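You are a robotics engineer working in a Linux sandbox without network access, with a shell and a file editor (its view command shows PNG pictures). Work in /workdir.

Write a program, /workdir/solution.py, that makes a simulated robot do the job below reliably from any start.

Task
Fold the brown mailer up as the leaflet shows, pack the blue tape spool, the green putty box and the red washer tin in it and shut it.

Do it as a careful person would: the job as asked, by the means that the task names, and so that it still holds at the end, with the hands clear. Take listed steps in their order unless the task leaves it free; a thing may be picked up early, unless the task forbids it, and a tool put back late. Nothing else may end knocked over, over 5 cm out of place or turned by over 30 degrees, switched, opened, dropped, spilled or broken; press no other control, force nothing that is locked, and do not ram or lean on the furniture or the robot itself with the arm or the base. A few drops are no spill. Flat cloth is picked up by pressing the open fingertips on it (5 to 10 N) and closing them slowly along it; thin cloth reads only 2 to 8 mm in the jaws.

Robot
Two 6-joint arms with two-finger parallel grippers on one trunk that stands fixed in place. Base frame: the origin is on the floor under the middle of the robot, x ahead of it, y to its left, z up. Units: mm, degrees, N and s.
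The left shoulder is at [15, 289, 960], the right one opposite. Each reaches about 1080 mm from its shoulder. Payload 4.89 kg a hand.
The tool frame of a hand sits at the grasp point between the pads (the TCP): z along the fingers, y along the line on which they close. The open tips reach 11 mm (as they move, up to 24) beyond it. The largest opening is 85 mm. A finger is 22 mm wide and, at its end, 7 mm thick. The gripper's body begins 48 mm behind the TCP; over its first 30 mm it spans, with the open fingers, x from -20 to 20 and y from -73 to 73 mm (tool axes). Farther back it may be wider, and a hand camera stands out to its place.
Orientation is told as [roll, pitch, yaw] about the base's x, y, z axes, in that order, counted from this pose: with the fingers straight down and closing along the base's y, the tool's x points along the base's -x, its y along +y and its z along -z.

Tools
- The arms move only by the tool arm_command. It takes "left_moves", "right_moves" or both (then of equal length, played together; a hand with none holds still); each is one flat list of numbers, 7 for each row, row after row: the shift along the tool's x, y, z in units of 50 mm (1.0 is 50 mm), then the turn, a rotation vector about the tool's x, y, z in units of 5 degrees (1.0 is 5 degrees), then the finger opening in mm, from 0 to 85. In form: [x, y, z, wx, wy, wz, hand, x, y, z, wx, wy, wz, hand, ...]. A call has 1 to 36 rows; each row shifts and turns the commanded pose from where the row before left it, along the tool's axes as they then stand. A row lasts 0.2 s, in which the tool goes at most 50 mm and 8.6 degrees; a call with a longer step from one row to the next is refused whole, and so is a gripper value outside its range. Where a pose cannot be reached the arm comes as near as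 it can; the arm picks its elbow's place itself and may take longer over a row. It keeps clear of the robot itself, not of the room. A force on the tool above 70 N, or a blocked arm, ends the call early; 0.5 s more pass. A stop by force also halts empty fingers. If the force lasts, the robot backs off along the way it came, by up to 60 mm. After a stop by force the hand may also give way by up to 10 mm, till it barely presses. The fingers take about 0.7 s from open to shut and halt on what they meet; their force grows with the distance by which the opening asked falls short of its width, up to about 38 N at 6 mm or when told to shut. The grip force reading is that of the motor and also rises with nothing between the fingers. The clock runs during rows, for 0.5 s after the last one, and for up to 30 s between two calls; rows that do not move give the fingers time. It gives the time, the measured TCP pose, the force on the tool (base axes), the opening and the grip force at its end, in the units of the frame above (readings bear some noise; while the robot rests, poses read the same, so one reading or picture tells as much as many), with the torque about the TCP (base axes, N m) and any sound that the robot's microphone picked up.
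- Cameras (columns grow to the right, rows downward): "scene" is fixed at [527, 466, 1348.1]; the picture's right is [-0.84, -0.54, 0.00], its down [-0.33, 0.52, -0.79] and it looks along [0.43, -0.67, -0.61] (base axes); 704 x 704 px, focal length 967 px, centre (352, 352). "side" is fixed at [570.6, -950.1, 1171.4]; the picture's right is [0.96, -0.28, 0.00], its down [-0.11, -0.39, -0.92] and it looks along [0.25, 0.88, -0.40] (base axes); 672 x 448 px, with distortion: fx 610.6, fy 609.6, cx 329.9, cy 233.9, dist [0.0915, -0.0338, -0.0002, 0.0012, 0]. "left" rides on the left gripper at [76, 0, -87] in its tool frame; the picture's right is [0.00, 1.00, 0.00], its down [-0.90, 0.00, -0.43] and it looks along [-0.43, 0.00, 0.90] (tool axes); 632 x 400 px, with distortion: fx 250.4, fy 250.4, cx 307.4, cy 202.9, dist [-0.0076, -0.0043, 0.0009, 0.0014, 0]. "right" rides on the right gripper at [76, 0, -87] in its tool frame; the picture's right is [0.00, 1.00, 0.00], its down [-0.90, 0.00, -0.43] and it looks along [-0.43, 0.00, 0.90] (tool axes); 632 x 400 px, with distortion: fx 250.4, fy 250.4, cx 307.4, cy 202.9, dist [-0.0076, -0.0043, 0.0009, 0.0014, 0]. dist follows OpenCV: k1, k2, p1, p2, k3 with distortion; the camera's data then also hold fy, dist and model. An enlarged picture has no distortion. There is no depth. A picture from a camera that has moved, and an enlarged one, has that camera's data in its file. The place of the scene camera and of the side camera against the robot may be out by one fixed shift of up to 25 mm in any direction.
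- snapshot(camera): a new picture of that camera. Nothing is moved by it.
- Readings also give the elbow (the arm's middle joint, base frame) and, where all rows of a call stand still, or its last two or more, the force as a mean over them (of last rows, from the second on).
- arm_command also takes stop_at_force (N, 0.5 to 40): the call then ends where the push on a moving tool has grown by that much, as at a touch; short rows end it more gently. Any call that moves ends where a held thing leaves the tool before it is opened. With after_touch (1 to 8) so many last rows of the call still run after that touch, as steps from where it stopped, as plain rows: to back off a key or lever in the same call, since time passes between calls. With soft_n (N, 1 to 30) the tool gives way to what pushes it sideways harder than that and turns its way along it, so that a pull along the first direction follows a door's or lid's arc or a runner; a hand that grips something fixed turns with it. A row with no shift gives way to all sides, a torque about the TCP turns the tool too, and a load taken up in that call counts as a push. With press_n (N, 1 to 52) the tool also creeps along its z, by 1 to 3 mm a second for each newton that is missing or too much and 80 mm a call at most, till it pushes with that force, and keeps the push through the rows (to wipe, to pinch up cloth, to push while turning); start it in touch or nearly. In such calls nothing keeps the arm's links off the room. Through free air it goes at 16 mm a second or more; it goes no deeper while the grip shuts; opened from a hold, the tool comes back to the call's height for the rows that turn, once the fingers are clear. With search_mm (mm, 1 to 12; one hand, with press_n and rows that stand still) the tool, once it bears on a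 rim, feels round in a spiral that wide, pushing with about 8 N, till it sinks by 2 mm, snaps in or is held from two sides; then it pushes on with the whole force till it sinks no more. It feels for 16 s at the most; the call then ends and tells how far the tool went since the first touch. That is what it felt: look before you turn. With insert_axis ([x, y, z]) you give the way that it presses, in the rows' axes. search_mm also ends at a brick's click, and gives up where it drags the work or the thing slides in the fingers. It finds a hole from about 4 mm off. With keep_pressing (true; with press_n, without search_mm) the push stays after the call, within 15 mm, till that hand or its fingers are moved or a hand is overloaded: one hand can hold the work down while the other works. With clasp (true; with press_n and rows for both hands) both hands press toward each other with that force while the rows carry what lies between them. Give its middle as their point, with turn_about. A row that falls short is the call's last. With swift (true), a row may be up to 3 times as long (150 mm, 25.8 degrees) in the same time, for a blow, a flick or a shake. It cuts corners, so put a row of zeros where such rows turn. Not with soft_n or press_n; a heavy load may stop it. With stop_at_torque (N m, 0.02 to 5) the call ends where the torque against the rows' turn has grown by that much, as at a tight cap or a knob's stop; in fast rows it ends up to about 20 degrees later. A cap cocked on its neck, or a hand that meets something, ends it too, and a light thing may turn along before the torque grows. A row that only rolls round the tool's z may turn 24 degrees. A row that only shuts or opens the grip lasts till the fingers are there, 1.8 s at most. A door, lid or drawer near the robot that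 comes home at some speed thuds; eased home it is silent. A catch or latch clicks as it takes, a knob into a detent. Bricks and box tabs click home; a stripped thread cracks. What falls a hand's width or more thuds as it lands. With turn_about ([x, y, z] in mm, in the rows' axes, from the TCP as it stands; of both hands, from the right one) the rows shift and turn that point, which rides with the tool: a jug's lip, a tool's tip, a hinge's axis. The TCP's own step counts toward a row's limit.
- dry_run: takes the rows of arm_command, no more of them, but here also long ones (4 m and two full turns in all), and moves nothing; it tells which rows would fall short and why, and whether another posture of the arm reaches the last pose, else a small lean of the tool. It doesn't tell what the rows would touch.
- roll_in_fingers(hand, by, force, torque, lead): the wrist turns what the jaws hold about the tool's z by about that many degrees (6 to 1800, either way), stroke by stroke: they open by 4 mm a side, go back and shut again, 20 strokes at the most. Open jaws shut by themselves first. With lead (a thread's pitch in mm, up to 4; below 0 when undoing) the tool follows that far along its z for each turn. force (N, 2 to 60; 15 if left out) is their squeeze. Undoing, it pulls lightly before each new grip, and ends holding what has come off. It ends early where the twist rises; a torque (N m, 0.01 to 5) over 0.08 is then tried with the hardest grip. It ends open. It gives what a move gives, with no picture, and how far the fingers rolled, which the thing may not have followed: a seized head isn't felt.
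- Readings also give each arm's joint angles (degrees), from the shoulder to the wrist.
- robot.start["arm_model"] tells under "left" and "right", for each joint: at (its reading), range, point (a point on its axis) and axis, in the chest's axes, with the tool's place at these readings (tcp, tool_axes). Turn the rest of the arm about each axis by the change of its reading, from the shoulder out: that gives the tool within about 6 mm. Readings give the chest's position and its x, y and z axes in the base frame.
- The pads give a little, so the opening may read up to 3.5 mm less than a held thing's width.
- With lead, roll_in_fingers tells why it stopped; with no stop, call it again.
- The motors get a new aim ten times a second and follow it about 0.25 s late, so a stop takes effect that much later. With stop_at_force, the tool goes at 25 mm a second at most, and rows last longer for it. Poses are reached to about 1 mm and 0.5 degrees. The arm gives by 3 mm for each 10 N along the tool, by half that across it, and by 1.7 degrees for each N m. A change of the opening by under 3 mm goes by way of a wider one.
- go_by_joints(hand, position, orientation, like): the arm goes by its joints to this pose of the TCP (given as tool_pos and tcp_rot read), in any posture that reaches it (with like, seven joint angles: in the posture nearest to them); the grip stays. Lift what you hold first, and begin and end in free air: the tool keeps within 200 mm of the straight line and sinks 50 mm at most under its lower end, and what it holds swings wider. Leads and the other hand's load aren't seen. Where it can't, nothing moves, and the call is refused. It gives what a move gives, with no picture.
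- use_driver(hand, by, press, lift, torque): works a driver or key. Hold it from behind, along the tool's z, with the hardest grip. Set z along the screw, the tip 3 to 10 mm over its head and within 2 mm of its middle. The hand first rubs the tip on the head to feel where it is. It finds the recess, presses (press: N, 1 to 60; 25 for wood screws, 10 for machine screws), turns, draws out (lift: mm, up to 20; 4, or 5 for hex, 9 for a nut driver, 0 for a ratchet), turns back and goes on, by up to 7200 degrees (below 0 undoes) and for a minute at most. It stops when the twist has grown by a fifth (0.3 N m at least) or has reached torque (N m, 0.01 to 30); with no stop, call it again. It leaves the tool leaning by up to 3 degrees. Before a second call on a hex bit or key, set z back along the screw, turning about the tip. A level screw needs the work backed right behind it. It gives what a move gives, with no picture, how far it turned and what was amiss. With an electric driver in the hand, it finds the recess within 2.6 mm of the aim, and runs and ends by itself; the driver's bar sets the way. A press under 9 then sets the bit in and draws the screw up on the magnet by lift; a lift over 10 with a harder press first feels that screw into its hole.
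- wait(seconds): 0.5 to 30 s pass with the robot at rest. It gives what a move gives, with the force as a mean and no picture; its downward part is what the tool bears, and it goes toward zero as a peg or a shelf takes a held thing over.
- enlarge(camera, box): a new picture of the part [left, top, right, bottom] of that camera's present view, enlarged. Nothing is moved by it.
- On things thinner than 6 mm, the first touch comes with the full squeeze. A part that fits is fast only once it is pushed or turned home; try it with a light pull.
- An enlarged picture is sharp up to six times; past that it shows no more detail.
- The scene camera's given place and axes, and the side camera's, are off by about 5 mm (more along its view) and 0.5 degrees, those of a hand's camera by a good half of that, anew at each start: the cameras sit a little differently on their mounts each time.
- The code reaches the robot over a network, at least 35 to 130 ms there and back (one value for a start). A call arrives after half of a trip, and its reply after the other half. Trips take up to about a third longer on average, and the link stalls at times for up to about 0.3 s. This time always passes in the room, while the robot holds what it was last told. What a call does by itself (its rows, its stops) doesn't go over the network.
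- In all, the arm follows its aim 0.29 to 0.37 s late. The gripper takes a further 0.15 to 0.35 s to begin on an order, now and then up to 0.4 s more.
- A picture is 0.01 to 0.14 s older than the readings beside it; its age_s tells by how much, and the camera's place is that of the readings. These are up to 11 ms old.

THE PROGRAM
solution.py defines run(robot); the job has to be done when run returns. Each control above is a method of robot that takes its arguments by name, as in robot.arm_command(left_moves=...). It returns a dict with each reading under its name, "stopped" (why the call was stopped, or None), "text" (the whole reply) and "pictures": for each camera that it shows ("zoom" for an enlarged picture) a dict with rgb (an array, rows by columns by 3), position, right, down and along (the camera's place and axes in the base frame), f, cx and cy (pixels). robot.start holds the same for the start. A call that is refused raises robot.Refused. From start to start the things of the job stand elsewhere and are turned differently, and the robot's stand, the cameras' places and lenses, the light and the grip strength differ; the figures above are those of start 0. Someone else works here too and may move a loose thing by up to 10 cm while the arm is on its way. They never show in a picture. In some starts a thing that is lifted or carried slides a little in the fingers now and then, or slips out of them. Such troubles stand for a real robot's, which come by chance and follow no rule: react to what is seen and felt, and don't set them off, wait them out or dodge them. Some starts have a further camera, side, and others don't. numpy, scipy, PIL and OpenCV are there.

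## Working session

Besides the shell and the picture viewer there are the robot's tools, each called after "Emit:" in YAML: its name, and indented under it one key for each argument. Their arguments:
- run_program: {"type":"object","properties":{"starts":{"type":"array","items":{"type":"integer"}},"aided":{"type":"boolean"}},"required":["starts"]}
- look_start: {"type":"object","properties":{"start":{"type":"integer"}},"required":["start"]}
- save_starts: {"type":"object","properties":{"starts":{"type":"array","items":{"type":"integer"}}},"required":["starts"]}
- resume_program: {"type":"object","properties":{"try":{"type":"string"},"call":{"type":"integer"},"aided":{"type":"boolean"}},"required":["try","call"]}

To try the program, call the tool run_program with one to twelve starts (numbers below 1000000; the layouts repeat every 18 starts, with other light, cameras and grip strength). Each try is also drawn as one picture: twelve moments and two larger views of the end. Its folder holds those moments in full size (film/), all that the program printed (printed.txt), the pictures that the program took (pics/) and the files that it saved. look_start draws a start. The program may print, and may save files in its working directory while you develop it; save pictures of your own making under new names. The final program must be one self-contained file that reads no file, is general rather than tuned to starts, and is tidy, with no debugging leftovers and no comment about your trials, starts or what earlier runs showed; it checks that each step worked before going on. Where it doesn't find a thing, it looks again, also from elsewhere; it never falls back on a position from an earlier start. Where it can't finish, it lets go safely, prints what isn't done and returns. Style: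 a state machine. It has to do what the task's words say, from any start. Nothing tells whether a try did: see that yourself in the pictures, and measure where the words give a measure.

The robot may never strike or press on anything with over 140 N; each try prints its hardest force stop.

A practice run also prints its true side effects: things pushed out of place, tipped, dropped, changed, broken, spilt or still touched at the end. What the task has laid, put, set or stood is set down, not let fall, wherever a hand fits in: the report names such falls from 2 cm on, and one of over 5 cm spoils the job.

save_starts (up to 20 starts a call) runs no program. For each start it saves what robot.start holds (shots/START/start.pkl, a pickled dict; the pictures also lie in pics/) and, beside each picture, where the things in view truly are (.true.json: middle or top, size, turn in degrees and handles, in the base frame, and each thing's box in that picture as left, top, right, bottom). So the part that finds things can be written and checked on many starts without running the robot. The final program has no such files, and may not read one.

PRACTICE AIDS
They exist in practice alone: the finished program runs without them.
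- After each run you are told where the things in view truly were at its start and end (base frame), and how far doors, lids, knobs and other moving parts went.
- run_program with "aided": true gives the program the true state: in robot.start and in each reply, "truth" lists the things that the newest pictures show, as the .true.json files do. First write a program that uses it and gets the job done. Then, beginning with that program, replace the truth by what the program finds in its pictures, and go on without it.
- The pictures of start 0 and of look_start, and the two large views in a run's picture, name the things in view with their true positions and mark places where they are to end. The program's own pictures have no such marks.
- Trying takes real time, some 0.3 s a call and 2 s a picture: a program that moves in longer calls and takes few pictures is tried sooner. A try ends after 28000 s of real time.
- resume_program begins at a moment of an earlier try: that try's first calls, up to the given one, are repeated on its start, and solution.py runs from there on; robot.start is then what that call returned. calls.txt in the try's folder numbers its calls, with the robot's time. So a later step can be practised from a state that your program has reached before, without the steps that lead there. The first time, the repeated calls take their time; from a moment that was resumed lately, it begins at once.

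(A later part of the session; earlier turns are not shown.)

View /workdir/m_scene.png

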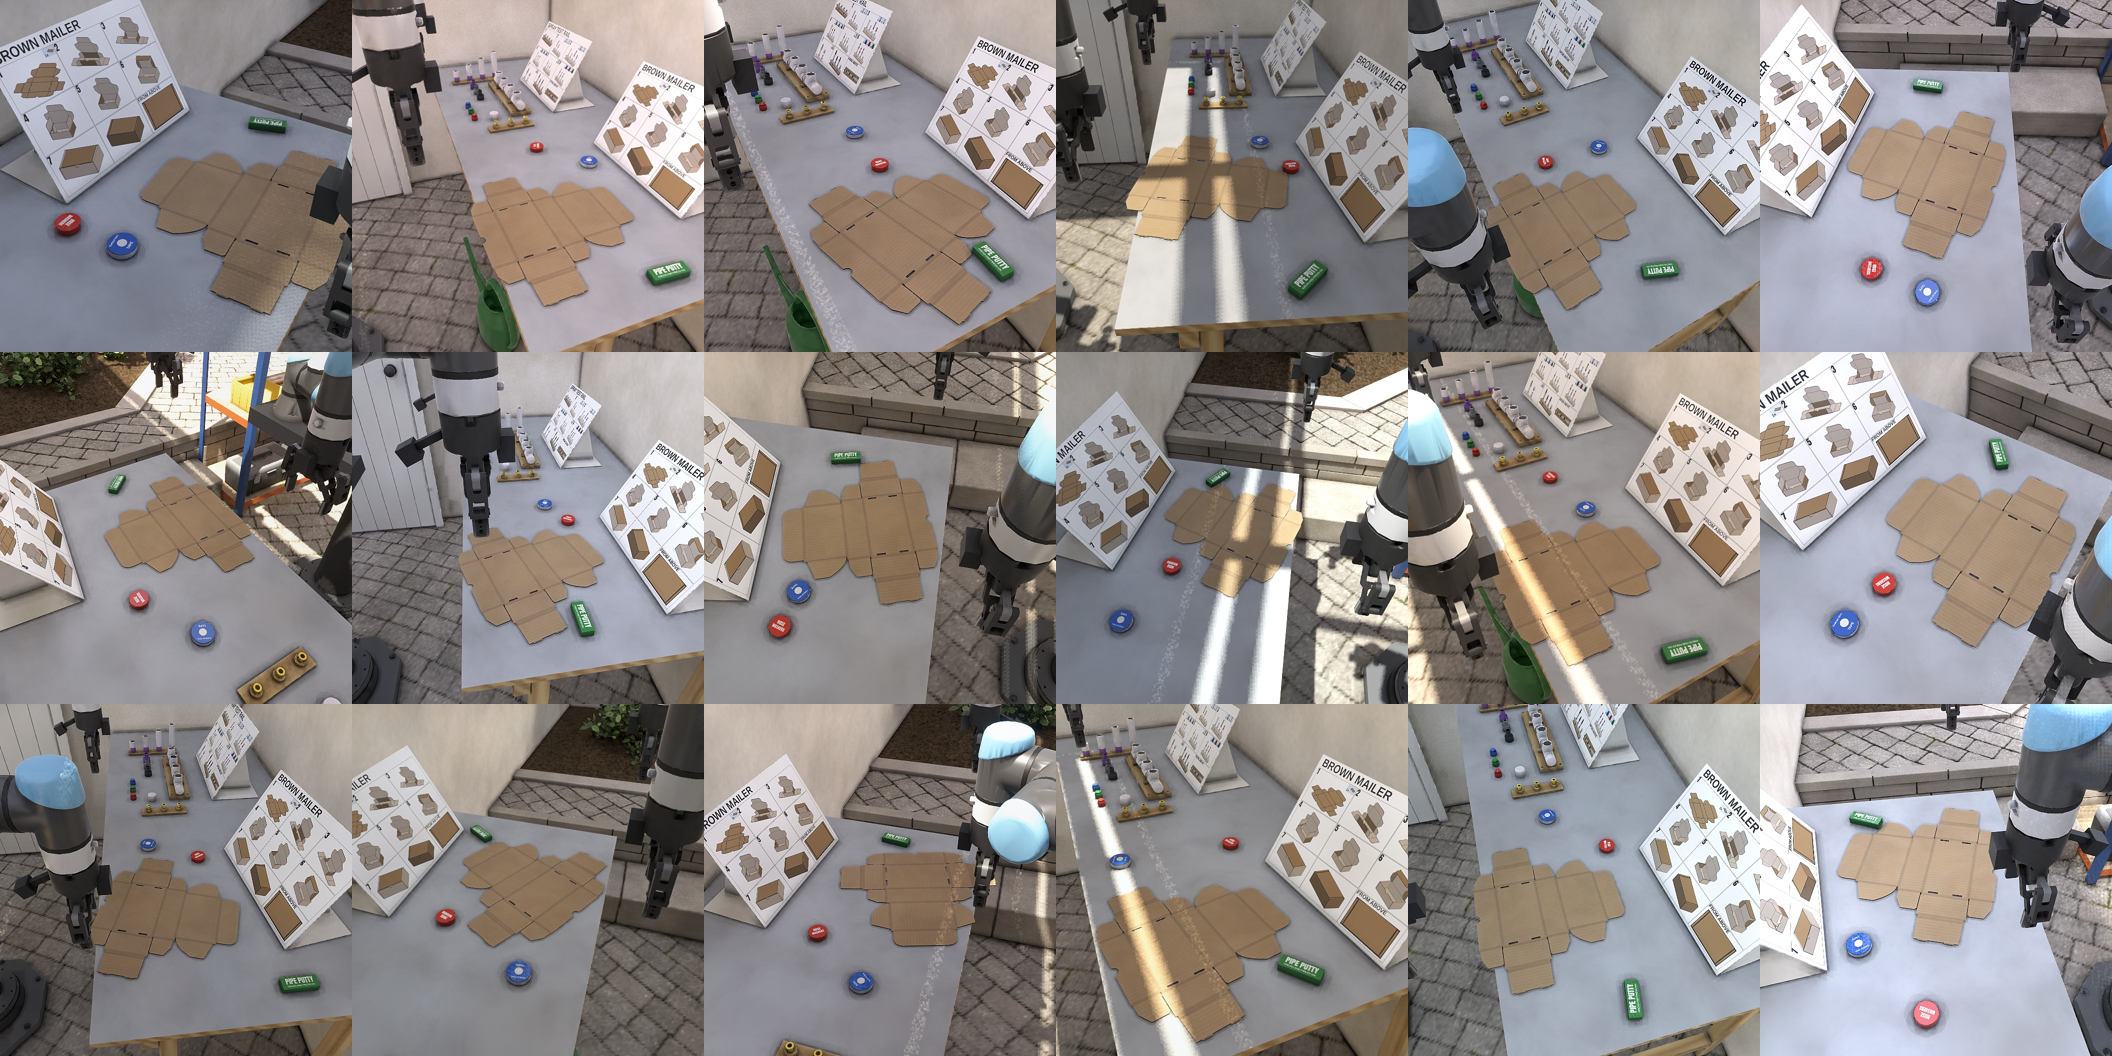

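```bash
cd /workdir; cat > solution.py <<'E'
def run(robot):
    for box in ([0,0,400,400],[20,100,150,230],[120,50,250,180],[200,0,330,130],[60,180,190,310],[150,130,280,260],[230,80,360,210],[100,260,230,390],[190,200,320,330],[260,150,390,280]):
        r=robot.enlarge(camera="scene",box=box)
    print(r['text'])
    print([k for k in r])
    print(dir(robot))
E
python3 -c "
import json,numpy as np
D={}
for s in range(18):
  for cam in ['scene','left','right','side']:
    T={t['name']:t for t in json.load(open(f'shots/{s}/pics/000_{cam}.true.json'))['things']}
    m=T['brown mailer']; a=np.radians(m['yaw']+90); R=np.array([[np.cos(a),np.sin(a),0],[-np.sin(a),np.cos(a),0],[0,0,1]])
    for n,t in T.items():
        if 'moves' in t:
            d=D.setdefault(n,{})
            for k in ['centre','pivot']: d.setdefault(k,[]).append(R@(np.array(t[k])-m['centre']))
            d.setdefault('axis',[]).append(R@np.array(t['axis']))
            d.setdefault('so',[]).append(t['shut_open'])
            d.setdefault('now',[]).append([t['now']])
            if 'handles' in t: d.setdefault('h',[]).append(R@(np.array(t['handles'][0])-m['centre']))
for n,d in sorted(D.items()):
    print(n,len(d['axis']),{k:np.round(np.mean(v,0),1).tolist() for k,v in d.items()})
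"
```

```text
brown mailer back wall 28 {'centre': [83.0, -0.3, 0.0], 'pivot': [54.0, 0.2, 0.0], 'axis': [-0.0, -1.0, 0.0], 'so': [90.0, 0.0], 'now': [0.0]}
brown mailer front wall 60 {'centre': [-82.6, 0.4, 0.0], 'pivot': [-54.1, 0.2, 0.0], 'axis': [0.0, 1.0, 0.0], 'so': [90.0, 0.0], 'now': [0.0]}
brown mailer left back ear 24 {'centre': [81.3, 113.8, 0.0], 'pivot': [83.6, 90.2, 0.0], 'axis': [1.0, 0.0, 0.0], 'so': [90.0, 0.0], 'now': [0.0], 'h': [77.6, 132.0, 0.0]}
brown mailer left front ear 64 {'centre': [-81.5, 113.8, 0.0], 'pivot': [-83.7, 90.2, 0.0], 'axis': [1.0, -0.0, 0.0], 'so': [90.0, 0.0], 'now': [0.0], 'h': [-77.6, 132.2, 0.0]}
brown mailer left inner wall 60 {'centre': [0.3, 186.7, 0.0], 'pivot': [0.2, 158.3, 0.0], 'axis': [1.0, -0.0, 0.0], 'so': [90.0, 0.0], 'now': [0.0], 'h': [0.2, 207.5, 0.0]}
brown mailer left lid wing 8 {'centre': [164.8, 103.7, 0.0], 'pivot': [162.3, 82.5, 0.0], 'axis': [1.0, 0.0, 0.0], 'so': [90.0, 0.0], 'now': [0.0], 'h': [175.3, 123.5, 0.0]}
brown mailer left outer wall 52 {'centre': [0.1, 122.7, 0.0], 'pivot': [0.1, 93.5, 0.0], 'axis': [1.0, -0.0, 0.0], 'so': [90.0, 0.0], 'now': [0.0]}
brown mailer left wall top 56 {'centre': [0.4, 154.9, 0.0], 'pivot': [0.2, 151.5, 0.0], 'axis': [1.0, -0.0, 0.0], 'so': [90.0, 0.0], 'now': [0.0]}
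brown mailer lid 8 {'centre': [163.8, 0.0, 0.0], 'pivot': [111.3, 0.0, 0.0], 'axis': [0.0, -1.0, 0.0], 'so': [90.0, 0.0], 'now': [0.0]}
brown mailer right back ear 52 {'centre': [81.1, -113.7, 0.0], 'pivot': [83.5, -90.1, 0.0], 'axis': [-1.0, 0.0, 0.0], 'so': [90.0, 0.0], 'now': [0.0], 'h': [77.2, -132.1, 0.0]}
brown mailer right front ear 68 {'centre': [-81.9, -113.5, 0.0], 'pivot': [-83.9, -89.6, 0.0], 'axis': [-1.0, 0.0, 0.0], 'so': [90.0, 0.0], 'now': [0.0], 'h': [-78.0, -131.6, 0.0]}
brown mailer right inner wall 60 {'centre': [-0.4, -186.4, 0.0], 'pivot': [-0.3, -158.2, 0.0], 'axis': [-1.0, 0.0, 0.0], 'so': [90.0, 0.0], 'now': [0.0], 'h': [-0.5, -207.3, 0.0]}
brown mailer right lid wing 24 {'centre': [164.5, -103.7, 0.0], 'pivot': [162.4, -82.3, 0.0], 'axis': [-1.0, 0.0, 0.0], 'so': [90.0, 0.0], 'now': [0.0], 'h': [175.6, -123.2, 0.0]}
brown mailer right outer wall 64 {'centre': [-0.1, -122.4, 0.0], 'pivot': [-0.2, -93.3, 0.0], 'axis': [-1.0, 0.0, 0.0], 'so': [90.0, 0.0], 'now': [0.0]}
brown mailer right wall top 64 {'centre': [-0.4, -154.6, 0.0], 'pivot': [-0.2, -151.2, 0.0], 'axis': [-1.0, 0.0, 0.0], 'so': [90.0, 0.0], 'now': [0.0]}
brown mailer tuck flap 4 {'centre': [241.6, -0.7, 0.0], 'pivot': [216.3, -0.9, 0.0], 'axis': [0.0, -1.0, 0.0], 'so': [90.0, 0.0], 'now': [0.0], 'h': [259.6, -0.2, 0.0]}
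```

Emit:
run_program:
  starts: [0]

```text
start 0: the program ran to its end; ended at 1 s after 10 calls; force stops 0; side effects: none; picture: runs/002_start0/film.png
truly, at the start (base frame, mm): brown mailer middle [720.0, -198.0, 721.0], turned -85.0 degrees; blue tape spool middle [920.0, 23.0, 728.0], turned -78.0 degrees; brown mailer inside top [724.0, -198.0, 723.0], turned -85.0 degrees; green putty box middle [873.0, -464.0, 729.0], turned 18.0 degrees; red washer tin middle [1035.0, 33.0, 728.0], turned 89.0 degrees; brown mailer right front ear middle [648.0, -319.0, 721.0], turned to -0.0 degrees (shut 90.0, open 0.0); brown mailer right inner wall middle [736.0, -384.0, 721.0], turned to 0.0 degrees (shut 90.0, open 0.0); brown mailer right wall top middle [733.0, -353.0, 721.0], turned to 0.0 degrees (shut 90.0, open 0.0); brown mailer right outer wall middle [731.0, -320.0, 721.0], turned to -0.0 degrees (shut 90.0, open 0.0); brown mailer left inner wall middle [704.0, -13.0, 721.0], turned to 0.0 degrees (shut 90.0, open 0.0); brown mailer front wall middle [638.0, -206.0, 721.0], turned to -0.0 degrees (shut 90.0, open 0.0); brown mailer left front ear middle [629.0, -92.0, 721.0], turned to -0.0 degrees (shut 90.0, open 0.0); brown mailer left wall top middle [707.0, -44.0, 721.0], turned to 0.0 degrees (shut 90.0, open 0.0); brown mailer left outer wall middle [709.0, -76.0, 721.0], turned to -0.0 degrees (shut 90.0, open 0.0); brown mailer right back ear middle [811.0, -305.0, 721.0], turned to 0.0 degrees (shut 90.0, open 0.0); yellow screen middle [787.0, 305.0, 741.0], turned -90.0 degrees
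truly, at the end (base frame, mm): brown mailer middle [720.0, -198.0, 721.0], turned -85.0 degrees; blue tape spool middle [920.0, 23.0, 728.0], turned -78.0 degrees; brown mailer inside top [724.0, -198.0, 723.0], turned -85.0 degrees; green putty box middle [873.0, -464.0, 729.0], turned 18.0 degrees; red washer tin middle [1035.0, 33.0, 728.0], turned 89.0 degrees; brown mailer right front ear middle [648.0, -319.0, 721.0], turned to -0.0 degrees (shut 90.0, open 0.0); brown mailer right inner wall middle [736.0, -384.0, 721.0], turned to 0.0 degrees (shut 90.0, open 0.0); brown mailer right wall top middle [733.0, -353.0, 721.0], turned to 0.0 degrees (shut 90.0, open 0.0); brown mailer right outer wall middle [731.0, -320.0, 721.0], turned to -0.0 degrees (shut 90.0, open 0.0); brown mailer left inner wall middle [704.0, -13.0, 721.0], turned to 0.0 degrees (shut 90.0, open 0.0); brown mailer front wall middle [638.0, -206.0, 721.0], turned to -0.0 degrees (shut 90.0, open 0.0); brown mailer left front ear middle [629.0, -92.0, 721.0], turned to -0.0 degrees (shut 90.0, open 0.0); brown mailer left wall top middle [707.0, -44.0, 721.0], turned to 0.0 degrees (shut 90.0, open 0.0); brown mailer left outer wall middle [709.0, -76.0, 721.0], turned to -0.0 degrees (shut 90.0, open 0.0); brown mailer right back ear middle [811.0, -305.0, 721.0], turned to 0.0 degrees (shut 90.0, open 0.0); yellow screen middle [787.0, 305.0, 741.0], turned -90.0 degrees
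truly, parts that move: brown mailer right front ear turns from 90 (shut) to 0 (open) degrees: -0 at the start, -0 to -0 on the way, -0 at the end; brown mailer right inner wall turns from 90 (shut) to 0 (open) degrees: 0 at the start, 0 to 0 on the way, 0 at the end; brown mailer right wall top turns from 90 (shut) to 0 (open) degrees: 0 at the start, 0 to 0 on the way, 0 at the end; brown mailer right outer wall turns from 90 (shut) to 0 (open) degrees: -0 at the start, -0 to -0 on the way, -0 at the end; brown mailer left inner wall turns from 90 (shut) to 0 (open) degrees: 0 at the start, 0 to 0 on the way, 0 at the end; brown mailer front wall turns from 90 (shut) to 0 (open) degrees: -0 at the start, -0 to -0 on the way, -0 at the end; brown mailer left front ear turns from 90 (shut) to 0 (open) degrees: -0 at the start, -0 to -0 on the way, -0 at the end; brown mailer left wall top turns from 90 (shut) to 0 (open) degrees: 0 at the start, 0 to 0 on the way, 0 at the end
5.42 times; it has an f, cx and cy of its own
['stopped', 'text', '5.42 times; it has an f, cx and cy of its own', 'pictures']
['Refused', '__class__', '__delattr__', '__dict__', '__dir__', '__doc__', '__eq__', '__firstlineno__', '__format__', '__ge__', '__getattr__', '__getattribute__', '__getstate__', '__gt__', '__hash__', '__init__', '__init_subclass__', '__le__', '__lt__', '__module__', '__ne__', '__new__', '__reduce__', '__reduce_ex__', '__repr__', '__setattr__', '__sizeof__', '__static_attributes__', '__str__', '__subclasshook__', '__weakref__', '_answer', '_n', 'start']
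```

```bash
cd /workdir; ls -R runs/002_start0 | head -60; cat runs/002_start0/calls.txt; python3 -c "
from PIL import Image
import glob
fs=sorted(glob.glob('runs/002_start0/pics/*zoom*.png'))
M=Image.new('RGB',(3*600,3*600))
for i,f in enumerate(fs[1:]):
    M.paste(Image.open(f).resize((600,600)),((i%3)*600,(i//3)*600))
M.save('m.png')
"
```

```text
runs/002_start0:
calls.txt
film
film.png
pics
printed.txt
solution.py

runs/002_start0/film:
00_0s.png
01_0s.png
02_0s.png
03_0s.png
04_0s.png
05_0s.png
06_1s.png
07_1s.png
08_1s.png
09_1s.png
10_1s.png
11_1s.png

runs/002_start0/pics:
000_left.json
000_left.png
000_right.json
000_right.png
000_scene.json
000_scene.png
000_side.json
000_side.png
001_zoom.json
001_zoom.png
002_zoom.json
002_zoom.png
003_zoom.json
003_zoom.png
004_zoom.json
004_zoom.png
005_zoom.json
005_zoom.png
006_zoom.json
006_zoom.png
007_zoom.json
007_zoom.png
008_zoom.json
008_zoom.png
009_zoom.json
009_zoom.png
010_zoom.json
010_zoom.png
1 0.1 s enlarge
2 0.3 s enlarge
3 0.4 s enlarge
4 0.5 s enlarge
5 0.6 s enlarge
6 0.7 s enlarge
7 0.8 s enlarge
8 0.9 s enlarge
9 1.0 s enlarge
10 1.1 s enlarge
```

View /workdir/m.png

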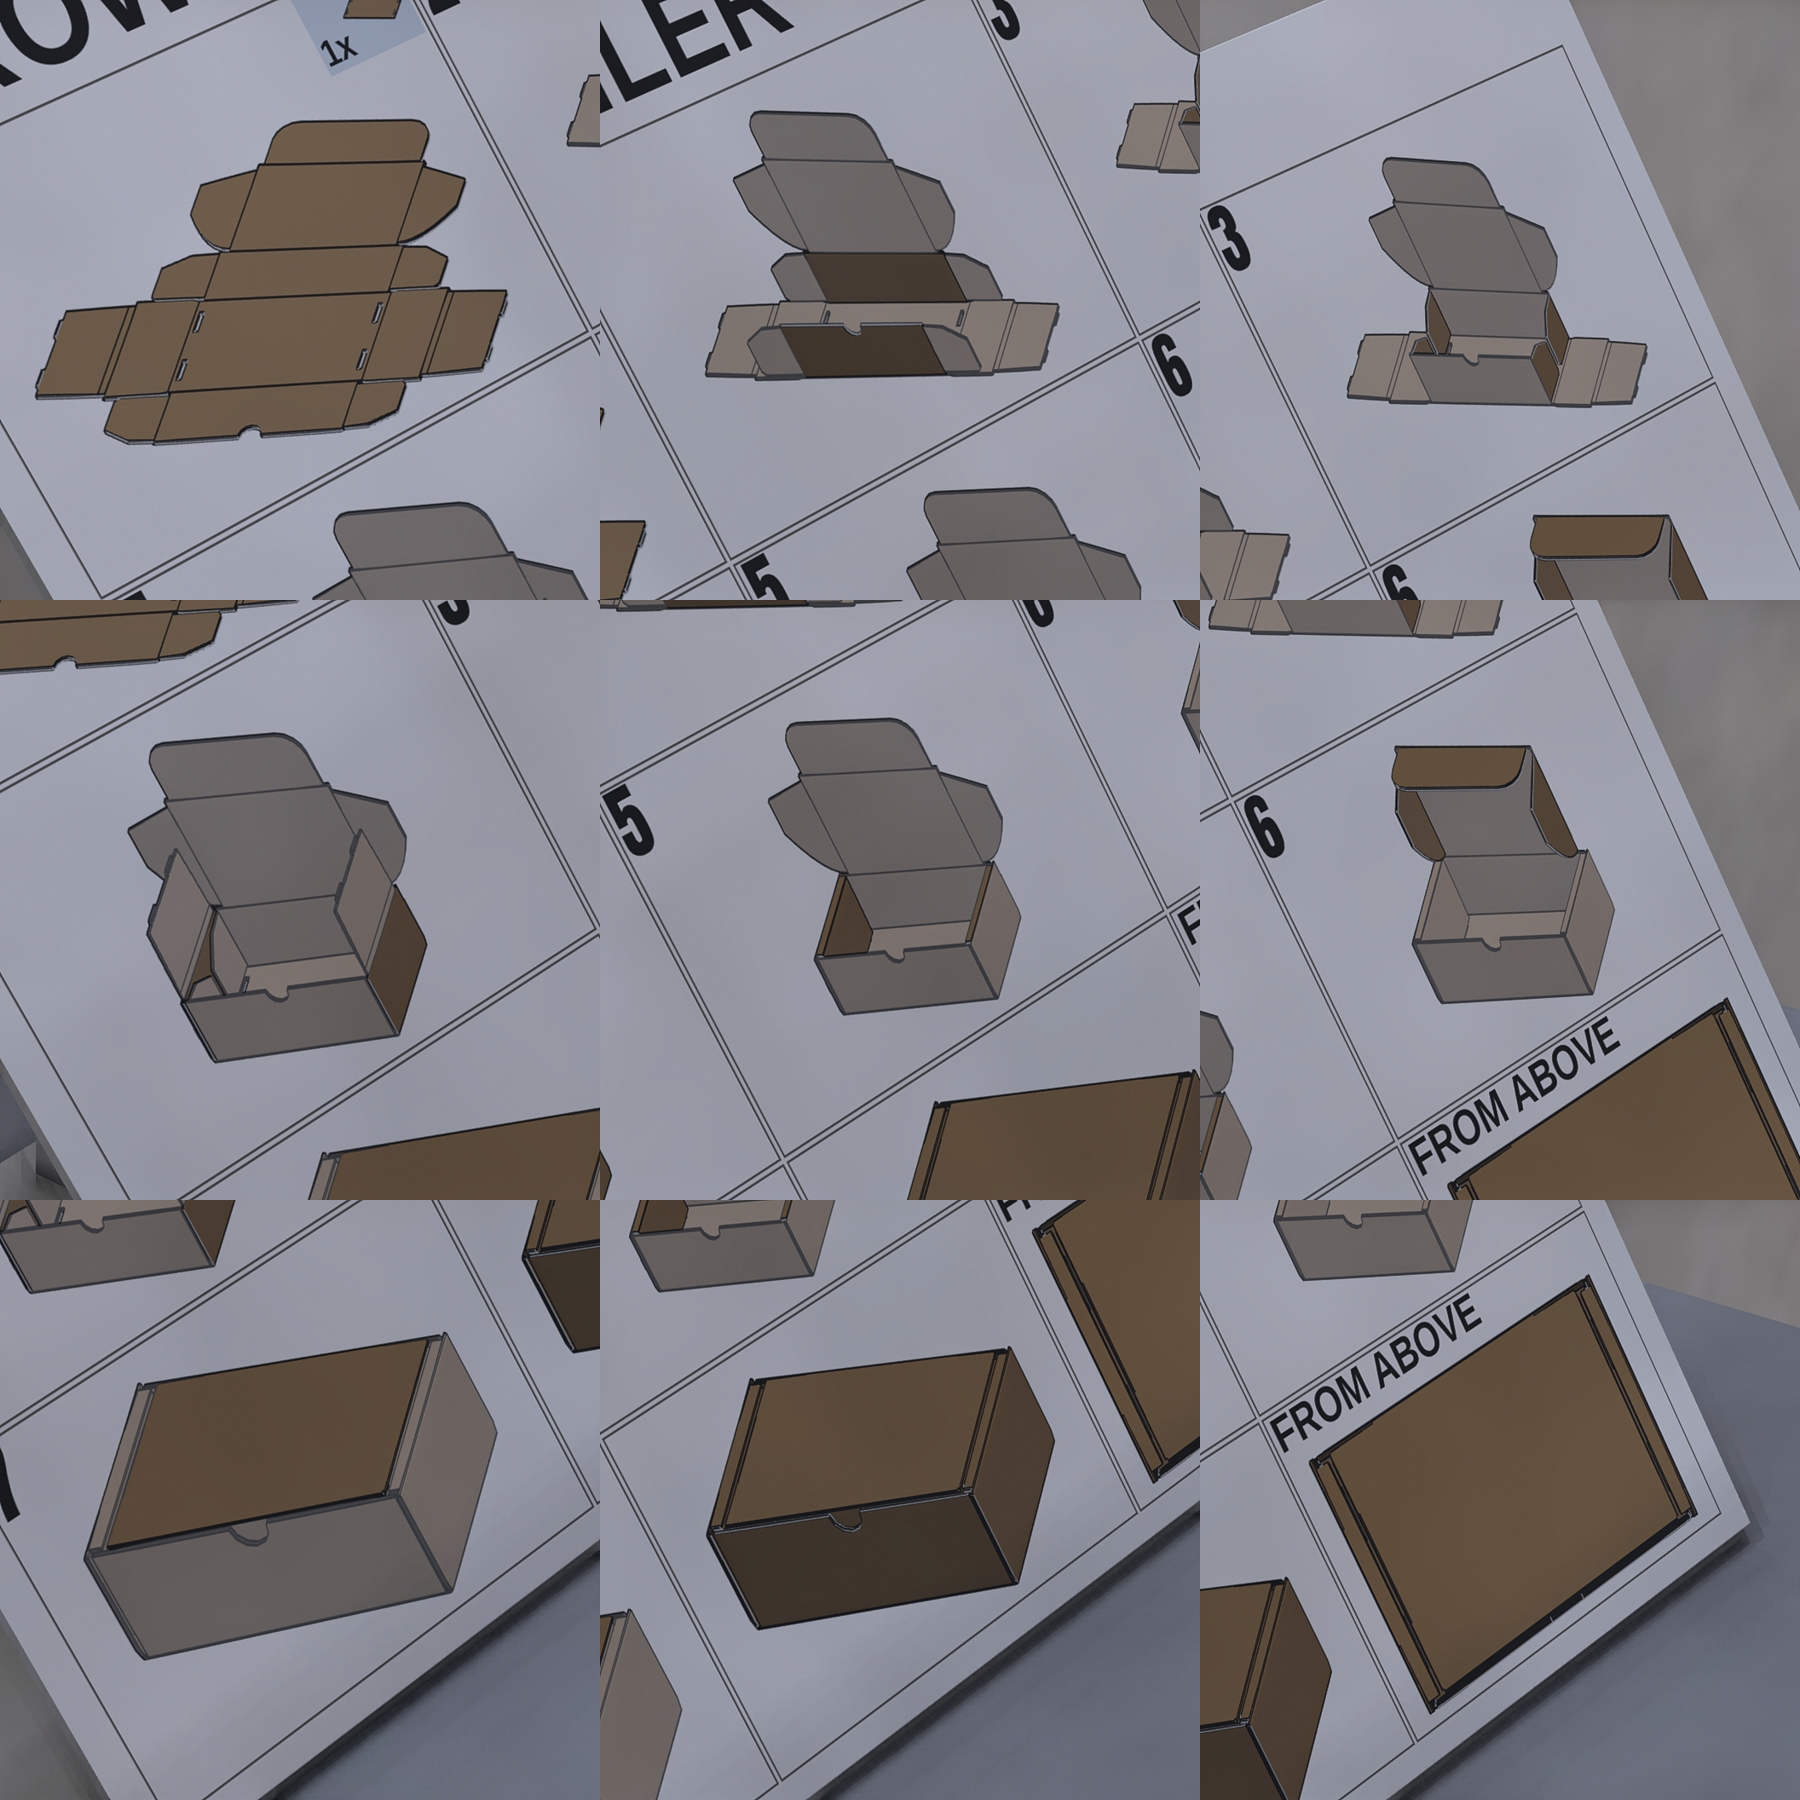

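```bash
mkdir -p /workdir/dev && cd /workdir/dev && cat > lib.py <<'E'
import time, json, pickle
import numpy as np
from scipy.spatial.transform import Rotation as Rot
np.set_printoptions(precision=1, suppress=True, linewidth=200)
R0 = np.diag([-1.0, 1.0, -1.0])
def V(*a): return np.array(a, float)
def unit(v): v=np.asarray(v,float); return v/np.linalg.norm(v)
def rx(a): return Rot.from_euler('x',a,degrees=True).as_matrix()
def ry(a): return Rot.from_euler('y',a,degrees=True).as_matrix()
def rz(a): return Rot.from_euler('z',a,degrees=True).as_matrix()
def rpy2R(r): return Rot.from_euler('xyz', r, degrees=True).as_matrix() @ R0
def R2rpy(R): return Rot.from_matrix(R @ R0).as_euler('xyz', degrees=True)
H=('left','right')
class Bot:
    def __init__(s, robot):
        s.r=robot; s.last=robot.start; s.cmd={}; s.grip={}
        for h in H:
            s.sync(h); s.grip[h]=min(85,max(0,s.last[h+'_width']))
            if s.grip[h]<4: s.grip[h]=0
    def pose(s,h): return np.array(s.last[h+'_tool_pos'],float), rpy2R(s.last[h+'_tcp_rot'])
    def sync(s,h): s.cmd[h]=s.pose(h)
    def force(s,h): return np.array(s.last[h+'_ft_force'])
    def path(s, left=None, right=None, step=40, turn=8, **kw):
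        """left/right: lists of (p,R,grip) way points"""
        W={h:w for h,w in (('left',left),('right',right)) if w}
        n=max(len(w) for w in W.values())
        cur={h:s.cmd[h]+(s.grip[h],) for h in W}
        rows={h:[] for h in W}
        for i in range(n):
            tg={}
            k=1
            for h,w in W.items():
                p,R,g=w[min(i,len(w)-1)]
                p=cur[h][0] if p is None else np.array(p,float); R=cur[h][1] if R is None else R; g=cur[h][2] if g is None else g
                tg[h]=(p,R,g)
                k=max(k,int(np.ceil(np.linalg.norm(p-cur[h][0])/step)),int(np.ceil(np.degrees(Rot.from_matrix(cur[h][1].T@R).magnitude())/turn)))
            for h in W:
                p0,Ra,g0=cur[h]; p,R,g=tg[h]; rv=Rot.from_matrix(Ra.T@R).as_rotvec(); Rc=Ra
                for j in range(k):
                    rows[h].append(list(Rc.T@(p-p0)/k/50)+list(np.degrees(rv)/k/5)+[float(g0+(g-g0)*(j+1)/k)])
                    Rc=Rc@Rot.from_rotvec(rv/k).as_matrix()
                cur[h]=tg[h]
        N=len(next(iter(rows.values())))
        for a in range(0,N,36):
            s.last=s.r.arm_command(**{h+'_moves':[float(x) for r in rows[h][a:a+36] for x in r] for h in W},**kw)
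            if s.last['stopped']:
                print('STOP',s.last['stopped'])
                for h in W: s.sync(h); s.grip[h]=cur[h][2]
                return s.last
        for h in W: s.cmd[h]=cur[h][:2]; s.grip[h]=cur[h][2]
        return s.last
    def go(s,h,p=None,R=None,g=None,**kw): return s.path(**{h:[(p,R,g)]},**kw)
    def show(s,tag=''):
        L=s.last
        print(tag,'t',L['t'],*[f"{h[0]}: {L[h+'_tool_pos']} {L[h+'_tcp_rot']} F{L[h+'_ft_force']} w{L[h+'_width']}" for h in H], L.get('sound',''))
    def truth(s,pr=True):
        r=s.r.snapshot(camera='side')
        return parts(r,pr)
def parts(r,pr=True):
    T={t['name'].replace('brown mailer ',''):t for t in r['truth']}
    if pr: print('   T',T['brown mailer']['centre'],T['brown mailer']['yaw'],T['brown mailer']['tilt'],{''.join(w[0] for w in n.split()):t['now'] for n,t in T.items() if 'now' in t})
    return T
E
cat > mk.sh <<'E'
#!/bin/bash
cd /workdir/dev; cat lib.py "$@" > ../solution.py
E
chmod +x mk.sh
cat > e1.py <<'E'
def run(robot):
    b=Bot(robot)
    print(type(robot.start['truth']))
    t=time.time()
    r=b.path(left=[(V(640,-30,900),rpy2R([0,0,90]),0)],right=[(V(700,-420,850),rpy2R([0,0,0]),0)])
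    print(time.time()-t, r['text'], list(r), list(r['pictures']))
    robot.enlarge(camera='side',box=[100,0,500,400])
    robot.snapshot(camera='scene')
    r=b.path(right=[(V(700,-420,850),rpy2R([0,0,90]),85)])
    robot.enlarge(camera='side',box=[100,0,500,400])
    r=b.path(right=[(V(700,-420,850),rpy2R([0,0,90]),0)])
    robot.enlarge(camera='side',box=[100,0,500,400])
    robot.enlarge(camera='side',box=[230,180,350,300])
    r=b.path(left=[(V(550,150,950),rpy2R([0,0,0]),85)],right=[(V(740,-200,920),rpy2R([0,20,0]),85)])
    b.show()
    robot.snapshot(camera='right')
    r=robot.enlarge(camera='right',box=[120,0,520,400])
    print(r['pictures']['zoom']['rgb'].shape)
    parts(r)
    r=b.path(right=[(V(840,-200,920),rpy2R([0,20,0]),85)])
    r=robot.enlarge(camera='right',box=[120,0,520,400])
    parts(r)
    b.show()
    print(robot.dry_run(right_moves=[-8,0,0,0,0,0,85]))
    import os; print(os.getcwd(), os.listdir('.'))
E
./mk.sh e1.py
```

```text
(no output)
```

Emit:
run_program:
  starts: [0]
  aided: true

```text
start 0: the program ran to its end; ended at 14 s after 14 calls; force stops 0; side effects: none; picture: runs/003_start0/film.png
truly, at the start (base frame, mm): brown mailer middle [720.0, -198.0, 721.0], turned -85.0 degrees; blue tape spool middle [920.0, 23.0, 728.0], turned -78.0 degrees; brown mailer inside top [724.0, -198.0, 723.0], turned -85.0 degrees; green putty box middle [873.0, -464.0, 729.0], turned 18.0 degrees; red washer tin middle [1035.0, 33.0, 728.0], turned 89.0 degrees; brown mailer right front ear middle [648.0, -319.0, 721.0], turned to -0.0 degrees (shut 90.0, open 0.0); brown mailer right inner wall middle [736.0, -384.0, 721.0], turned to 0.0 degrees (shut 90.0, open 0.0); brown mailer right wall top middle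 [733.0, -353.0, 721.0], turned to 0.0 degrees (shut 90.0, open 0.0); brown mailer right outer wall middle [731.0, -320.0, 721.0], turned to -0.0 degrees (shut 90.0, open 0.0); brown mailer left inner wall middle [704.0, -13.0, 721.0], turned to 0.0 degrees (shut 90.0, open 0.0); brown mailer front wall middle [638.0, -206.0, 721.0], turned to -0.0 degrees (shut 90.0, open 0.0); brown mailer left front ear middle [629.0, -92.0, 721.0], turned to -0.0 degrees (shut 90.0, open 0.0); brown mailer left wall top middle [707.0, -44.0, 721.0], turned to 0.0 degrees (shut 90.0, open 0.0); brown mailer left outer wall middle [709.0, -76.0, 721.0], turned to -0.0 degrees (shut 90.0, open 0.0); brown mailer right back ear middle [811.0, -305.0, 721.0], turned to 0.0 degrees (shut 90.0, open 0.0); yellow screen middle [787.0, 305.0, 741.0], turned -90.0 degrees
truly, at the end (base frame, mm): brown mailer middle [720.0, -198.0, 721.0], turned -85.0 degrees; blue tape spool middle [920.0, 23.0, 728.0], turned -78.0 degrees; brown mailer inside top [724.0, -198.0, 723.0], turned -85.0 degrees; green putty box middle [873.0, -464.0, 729.0], turned 18.0 degrees; red washer tin middle [1035.0, 33.0, 728.0], turned 89.0 degrees; brown mailer back wall middle [803.0, -191.0, 721.0], turned to -0.0 degrees (shut 90.0, open 0.0); brown mailer lid middle [884.0, -184.0, 721.0], turned to -0.0 degrees (shut 90.0, open 0.0); brown mailer right lid wing middle [893.0, -287.0, 721.0], turned to 0.0 degrees (shut 90.0, open 0.0); brown mailer right back ear middle [811.0, -305.0, 721.0], turned to 0.0 degrees (shut 90.0, open 0.0); brown mailer tuck flap middle [961.0, -177.0, 721.0], turned to -0.0 degrees (shut 90.0, open 0.0); brown mailer left lid wing middle [875.0, -81.0, 721.0], turned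 to 0.0 degrees (shut 90.0, open 0.0); brown mailer left back ear middle [791.0, -78.0, 721.0], turned to 0.0 degrees (shut 90.0, open 0.0); brown mailer right outer wall middle [731.0, -320.0, 721.0], turned to -0.0 degrees (shut 90.0, open 0.0); brown mailer left outer wall middle [709.0, -76.0, 721.0], turned to -0.0 degrees (shut 90.0, open 0.0); brown mailer right wall top middle [733.0, -353.0, 721.0], turned to 0.0 degrees (shut 90.0, open 0.0); brown mailer front wall middle [638.0, -206.0, 721.0], turned to -0.0 degrees (shut 90.0, open 0.0)
truly, parts that move: brown mailer right front ear turns from 90 (shut) to 0 (open) degrees: -0 at the start, -0 to -0 on the way, -0 at the end; brown mailer right inner wall turns from 90 (shut) to 0 (open) degrees: 0 at the start, 0 to 0 on the way, 0 at the end; brown mailer right wall top turns from 90 (shut) to 0 (open) degrees: 0 at the start, 0 to 0 on the way, 0 at the end; brown mailer right outer wall turns from 90 (shut) to 0 (open) degrees: -0 at the start, -0 to -0 on the way, -0 at the end; brown mailer left inner wall turns from 90 (shut) to 0 (open) degrees: 0 at the start, 0 to 0 on the way, 0 at the end; brown mailer front wall turns from 90 (shut) to 0 (open) degrees: -0 at the start, -0 to -0 on the way, -0 at the end; brown mailer left front ear turns from 90 (shut) to 0 (open) degrees: -0 at the start, -0 to -0 on the way, -0 at the end; brown mailer left wall top turns from 90 (shut) to 0 (open) degrees: 0 at the start, 0 to 0 on the way, 0 at the end
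}, {'name': 'red washer tin', 'centre': [1035.0, 33.0, 728.0], 'size': [46.0, 46.0, 16.0], 'yaw': 89.0, 'tilt': 0, 'foot_top_z': [720.0, 736.0]}, {'name': 'brown mailer back wall', 'centre': [803.0, -191.0, 721.0], 'moves': 'turns', 'axis': [0.09, -1.0, 0.0], 'pivot': [774.0, -194.0, 721.0], 'now': -0.0, 'shut_open': [90.0, 0.0]}, {'name': 'brown mailer lid', 'centre': [884.0, -184.0, 721.0], 'moves': 'turns', 'axis': [0.09, -1.0, 0.0], 'pivot': [832.0, -189.0, 721.0], 'now': -0.0, 'shut_open': [90.0, 0.0]}, {'name': 'brown mailer right lid wing', 'centre': [893.0, -287.0, 721.0], 'handles': [[906.0, -306.0, 721.0]], 'moves': 'turns', 'axis': [-1.0, -0.09, 0.0], 'pivot': [889.0, -266.0, 721.0], 'now': 0.0, 'shut_open': [90.0, 0.0]}, {'name': 'brown mailer right back ear', 'centre': [811.0, -305.0, 721.0], 'handles': [[809.0, -323.0, 721.0]], 'moves': 'turns', 'axis': [-1.0, -0.09, 0.0], 'pivot': [811.0, -281.0, 721.0], 'now': 0.0, 'shut_open': [90.0, 0.0]}, {'name': 'brown mailer tuck flap', 'centre': [961.0, -177.0, 721.0], 'handles': [[979.0, -176.0, 721.0]], 'moves': 'turns', 'axis': [0.09, -1.0, 0.0], 'pivot': [936.0, -180.0, 721.0], 'now': -0.0, 'shut_open': [90.0, 0.0]}, {'name': 'brown mailer left lid wing', 'centre': [875.0, -81.0, 721.0], 'handles': [[885.0, -61.0, 721.0]], 'moves': 'turns', 'axis': [1.0, 0.09, 0.0], 'pivot': [875.0, -103.0, 721.0], 'now': 0.0, 'shut_open': [90.0, 0.0]}, {'name': 'brown mailer left back ear', 'centre': [791.0, -78.0, 721.0], 'handles': [[786.0, -60.0, 721.0]], 'moves': 'turns', 'axis': [1.0, 0.09, 0.0], 'pivot': [796.0, -102.0, 721.0], 'now': 0.0, 'shut_open': [90.0, 0.0]}, {'name': 'brown mailer right outer wall', 'centre': [731.0, -320.0, 721.0], 'moves': 'turns', 'axis': [-1.0, -0.09, 0.0], 'pivot': [728.0, -291.0, 721.0], 'now':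 -0.0, 'shut_open': [90.0, 0.0]}, {'name': 'brown mailer left outer wall', 'centre': [709.0, -76.0, 721.0], 'moves': 'turns', 'axis': [1.0, 0.09, 0.0], 'pivot': [712.0, -105.0, 721.0], 'now': -0.0, 'shut_open': [90.0, 0.0]}, {'name': 'brown mailer right wall top', 'centre': [733.0, -353.0, 721.0], 'moves': 'turns', 'axis': [-1.0, -0.09, 0.0], 'pivot': [733.0, -349.0, 721.0], 'now': 0.0, 'shut_open': [90.0, 0.0]}, {'name': 'brown mailer front wall', 'centre': [638.0, -206.0, 721.0], 'moves': 'turns', 'axis': [-0.09, 1.0, 0.0], 'pivot': [666.0, -203.0, 721.0], 'now': -0.0, 'shut_open': [90.0, 0.0]}], 'pictures': {}}
/workdir/runs/003_start0 ['.link', 'solution.py', 'printed.txt', 'pics']
```

```bash
cd /workdir; cut -c1-600 runs/003_start0/printed.txt; ls runs/003_start0/pics/*.png; cat > dev/mont.py <<'E'
import sys
from PIL import Image, ImageDraw
def mont(fs,cols,w,out='/workdir/m.png'):
    ims=[Image.open(f).convert('RGB') for f in fs]
    h=max(int(w*i.size[1]/i.size[0]) for i in ims)
    M=Image.new('RGB',(cols*w,h*((len(ims)+cols-1)//cols)))
    for k,(f,i) in enumerate(zip(fs,ims)):
        j=i.resize((w,int(w*i.size[1]/i.size[0])),Image.LANCZOS)
        ImageDraw.Draw(j).text((3,3),f.split('/')[-1],fill=(255,255,0))
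        M.paste(j,((k%cols)*w,(k//cols)*h))
    M.save(out)
if __name__=='__main__': mont(sys.argv[3:],int(sys.argv[1]),int(sys.argv[2]))
E
python3 dev/mont.py 3 600 runs/003_start0/pics/*zoom.png
```

```text
<class 'list'>
3.7624471187591553 t: 3.1
left_tool_pos: [639.3, -29.6, 899.8]
left_tcp_rot: [0.2, -0.1, 90.0]
left_ft_force: [0.3, 0.6, -0.1]
left_moment: [-0.04, 0.03, 0.02]
left_width: 0.0
left_grasp_force: 30.6
left_joint angles: [27.3, 37.9, 0.0, 75.2, 112.8, 90.0, 117.3]
left_elbow: [289.9, 291.2, 1294.4]
right_tool_pos: [700.5, -420.9, 849.1]
right_tcp_rot: [0.1, 0.1, 0.0]
right_ft_force: [-0.6, -0.4, 0.4]
right_moment: [-0.02, 0.0, 0.0]
right_width: 0.3
right_grasp_force: 30.3
right_joint angles: [-12.2, 30.2, 0.0, 96.9, 127.0, 89.9, -12.2]
right_elbow: [270.3, -456.1, 1324.8]
left joints allow a turn about the tool's z of: [290.0, -50.0]
right joints allow a turn about the tool's z of: [180.0, -160.0]
chest position: [-0.0, -0.2, 960.2]
chest axes: [[1.0, 0.0, 0.0], [0.0, 1.0, 0.0], [0.0, 0.0, 1.0]] ['stopped', 'text', 't', 'left_tool_pos', 'left_tcp_rot', 'left_ft_force', 'left_moment', 'left_width', 'left_grasp_force', 'left_joint angles', 'left_elbow', 'right_tool_pos', 'right_tcp_rot', 'right_ft_force', 'right_moment', 'right_width', 'right_grasp_force', 'right_joint angles', 'right_elbow', "left joints allow a turn about the tool's z of", "right joints allow a turn about the tool's z of", 'chest position', 'chest axes', 'truth', 'pictures'] []
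 t 11.7 l: [550.5, 150.7, 949.7] [-0.2, -0.2, 0.0] F[0.5, 0.3, 0.6] w85.3 r: [739.4, -200.2, 919.2] [-0.4, 20.1, -0.3] F[0.4, 0.4, -0.4] w85.2 
(396, 632, 3)
   T [720.0, -198.0, 721.0] -85.0 0 {'bw': -0.0, 'fw': -0.0, 'row': -0.0, 'rbe': 0.0, 'low': -0.0, 'lbe': 0.0, 'l': -0.0, 'rfe': -0.0, 'rwt': 0.0, 'lfe': -0.0, 'lwt': 0.0}
   T [720.0, -198.0, 721.0] -85.0 0 {'bw': -0.0, 'l': -0.0, 'rlw': 0.0, 'rbe': 0.0, 'tf': -0.0, 'llw': 0.0, 'lbe': 0.0, 'row': -0.0, 'low': -0.0, 'rwt': 0.0, 'fw': -0.0}
 t 13.7 l: [550.5, 150.2, 949.7] [-0.1, -0.2, 0.2] F[0.0, -1.5, -0.6] w85.3 r: [840.5, -199.9, 919.6] [0.2, 20.0, 0.0] F[0.8, -0.6, -0.1] w85.2 
{'stopped': None, 'text': 'right hand would fall short: row 1 (row 1: joint 3 at its end (1 is at the shoulder); short by 399.0 mm and 0.0 degrees; no clear posture reaches the last pose from here)', 'right hand would fall short': 'row 1 (row 1: joint 3 at its end (1 is at the shoulder); short by 399.0 mm and 0.0 degrees; no clear posture reaches the last pose from here)', 'truth': [{'name': 'brown mailer', 'centre': [720.0, -198.0, 721.0], 'size': [186.0, 108.0, 3.0], 'yaw': -85.0, 'tilt': 0, 'foot_top_z': [720.0, 723.0]}, {'name': 'blue tape spool', 'centre': [920.0, 23.0, 728.0], 'size': [5
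/workdir/runs/003_start0 ['.link', 'solution.py', 'printed.txt', 'pics']
runs/003_start0/pics/000_left.png
runs/003_start0/pics/000_right.png
runs/003_start0/pics/000_scene.png
runs/003_start0/pics/000_side.png
runs/003_start0/pics/002_zoom.png
runs/003_start0/pics/003_scene.png
runs/003_start0/pics/005_zoom.png
runs/003_start0/pics/008_zoom.png
runs/003_start0/pics/009_zoom.png
runs/003_start0/pics/011_right.png
runs/003_start0/pics/012_zoom.png
runs/003_start0/pics/015_zoom.png
```

View /workdir/m.png

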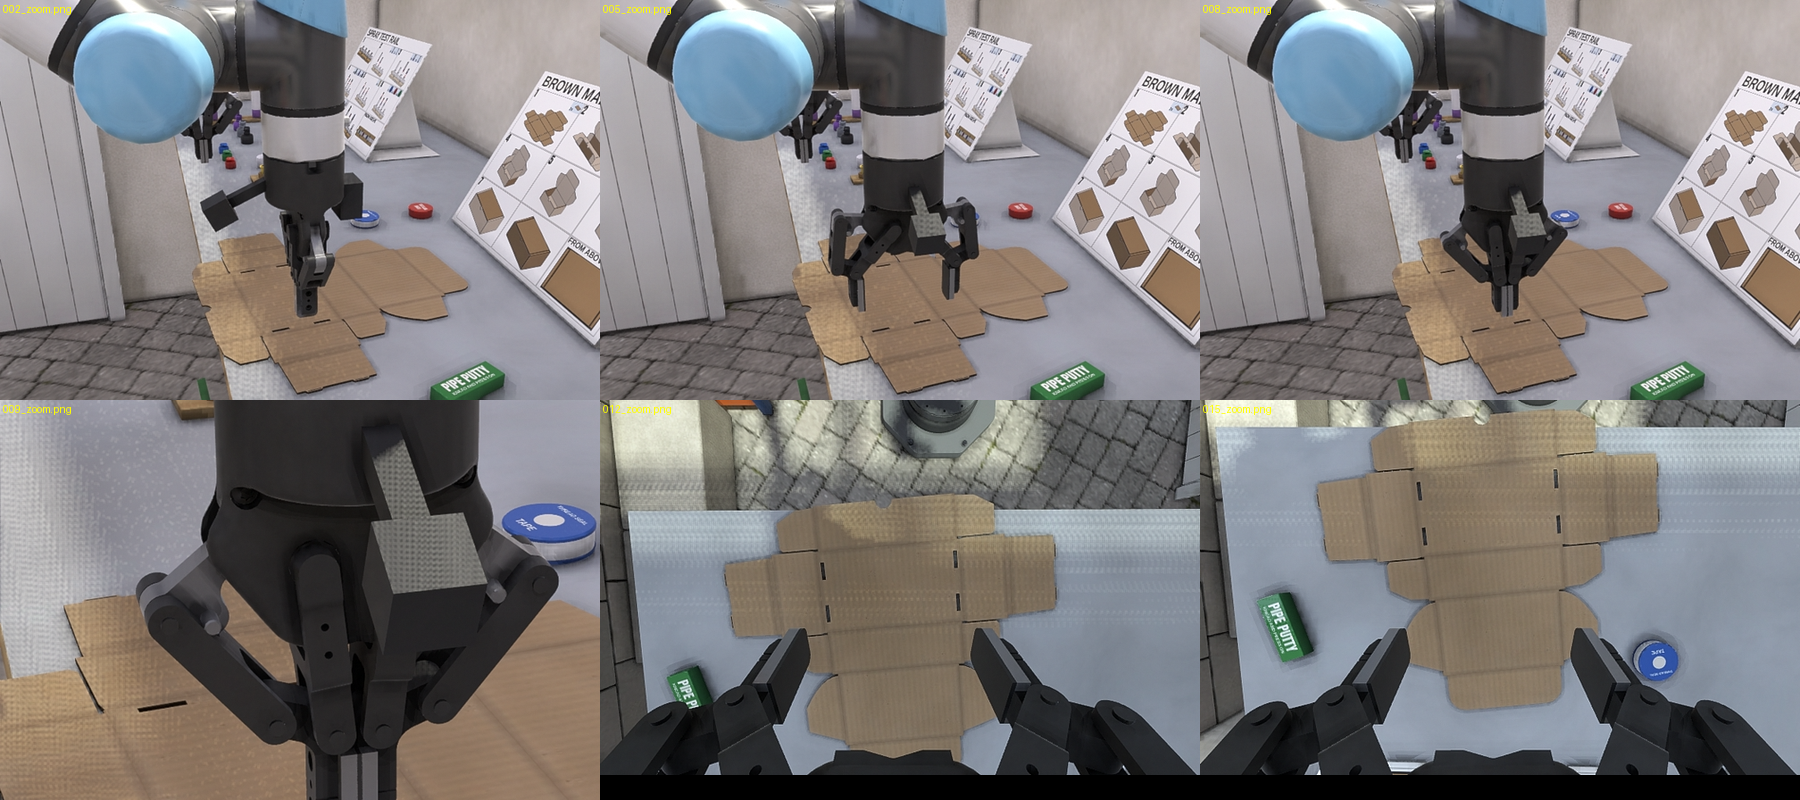

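```bash
cd /workdir; cat > dev/rect.py <<'E'
import json,sys,cv2,numpy as np
def load(f):
    c=json.load(open(f.replace('.png','.json'))); c={k:(np.array(v) if isinstance(v,list) else v) for k,v in c.items()}
    c['rgb']=cv2.imread(f)[:,:,::-1].copy(); return c
def project(c,P):
    d=P-c['position']; z=d@c['along']; x=(d@c['right'])/z; y=(d@c['down'])/z
    if 'dist' in c:
        k1,k2,p1,p2,k3=c['dist']; r=x*x+y*y; k=1+k1*r+k2*r*r+k3*r**3
        x,y=x*k+2*p1*x*y+p2*(r+2*x*x),y*k+p1*(r+2*y*y)+2*p2*x*y
    return np.stack([c['f']*x+c['cx'],c.get('fy',c['f'])*y+c['cy']],-1)
def rect(c,o,yaw,ur,vr,s,z=723):
    u=np.arange(ur[0],ur[1],1/s); v=np.arange(vr[0],vr[1],1/s)
    Vv,U=np.meshgrid(v,u); a=np.radians(yaw)
    P=np.stack([o[0]+U*np.cos(a)-Vv*np.sin(a),o[1]+U*np.sin(a)+Vv*np.cos(a),U*0+z],-1)
    q=project(c,P).astype(np.float32)-0.5
    return cv2.remap(c['rgb'],q[...,0],q[...,1],cv2.INTER_CUBIC)
if __name__=='__main__':
    c=load(sys.argv[1]); s=3
    im=rect(c,(720,-198),5,(-130,290),(-240,240),s).copy()
    for u in range(-120,290,20):
        for v in range(-240,240,20): cv2.circle(im,((v+240)*s,(u+130)*s),1,(255,0,0),-1)
        cv2.putText(im,str(u),(0,(u+130)*s+4),0,0.4,(255,255,0))
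    for v in range(-240,240,20): cv2.putText(im,str(v),((v+240)*s-10,12),0,0.4,(255,255,0))
    cv2.imwrite('/workdir/m.png',im[:,:,::-1])
E
python3 dev/rect.py runs/003_start0/pics/015_zoom.png
```

```text
(no output)
```

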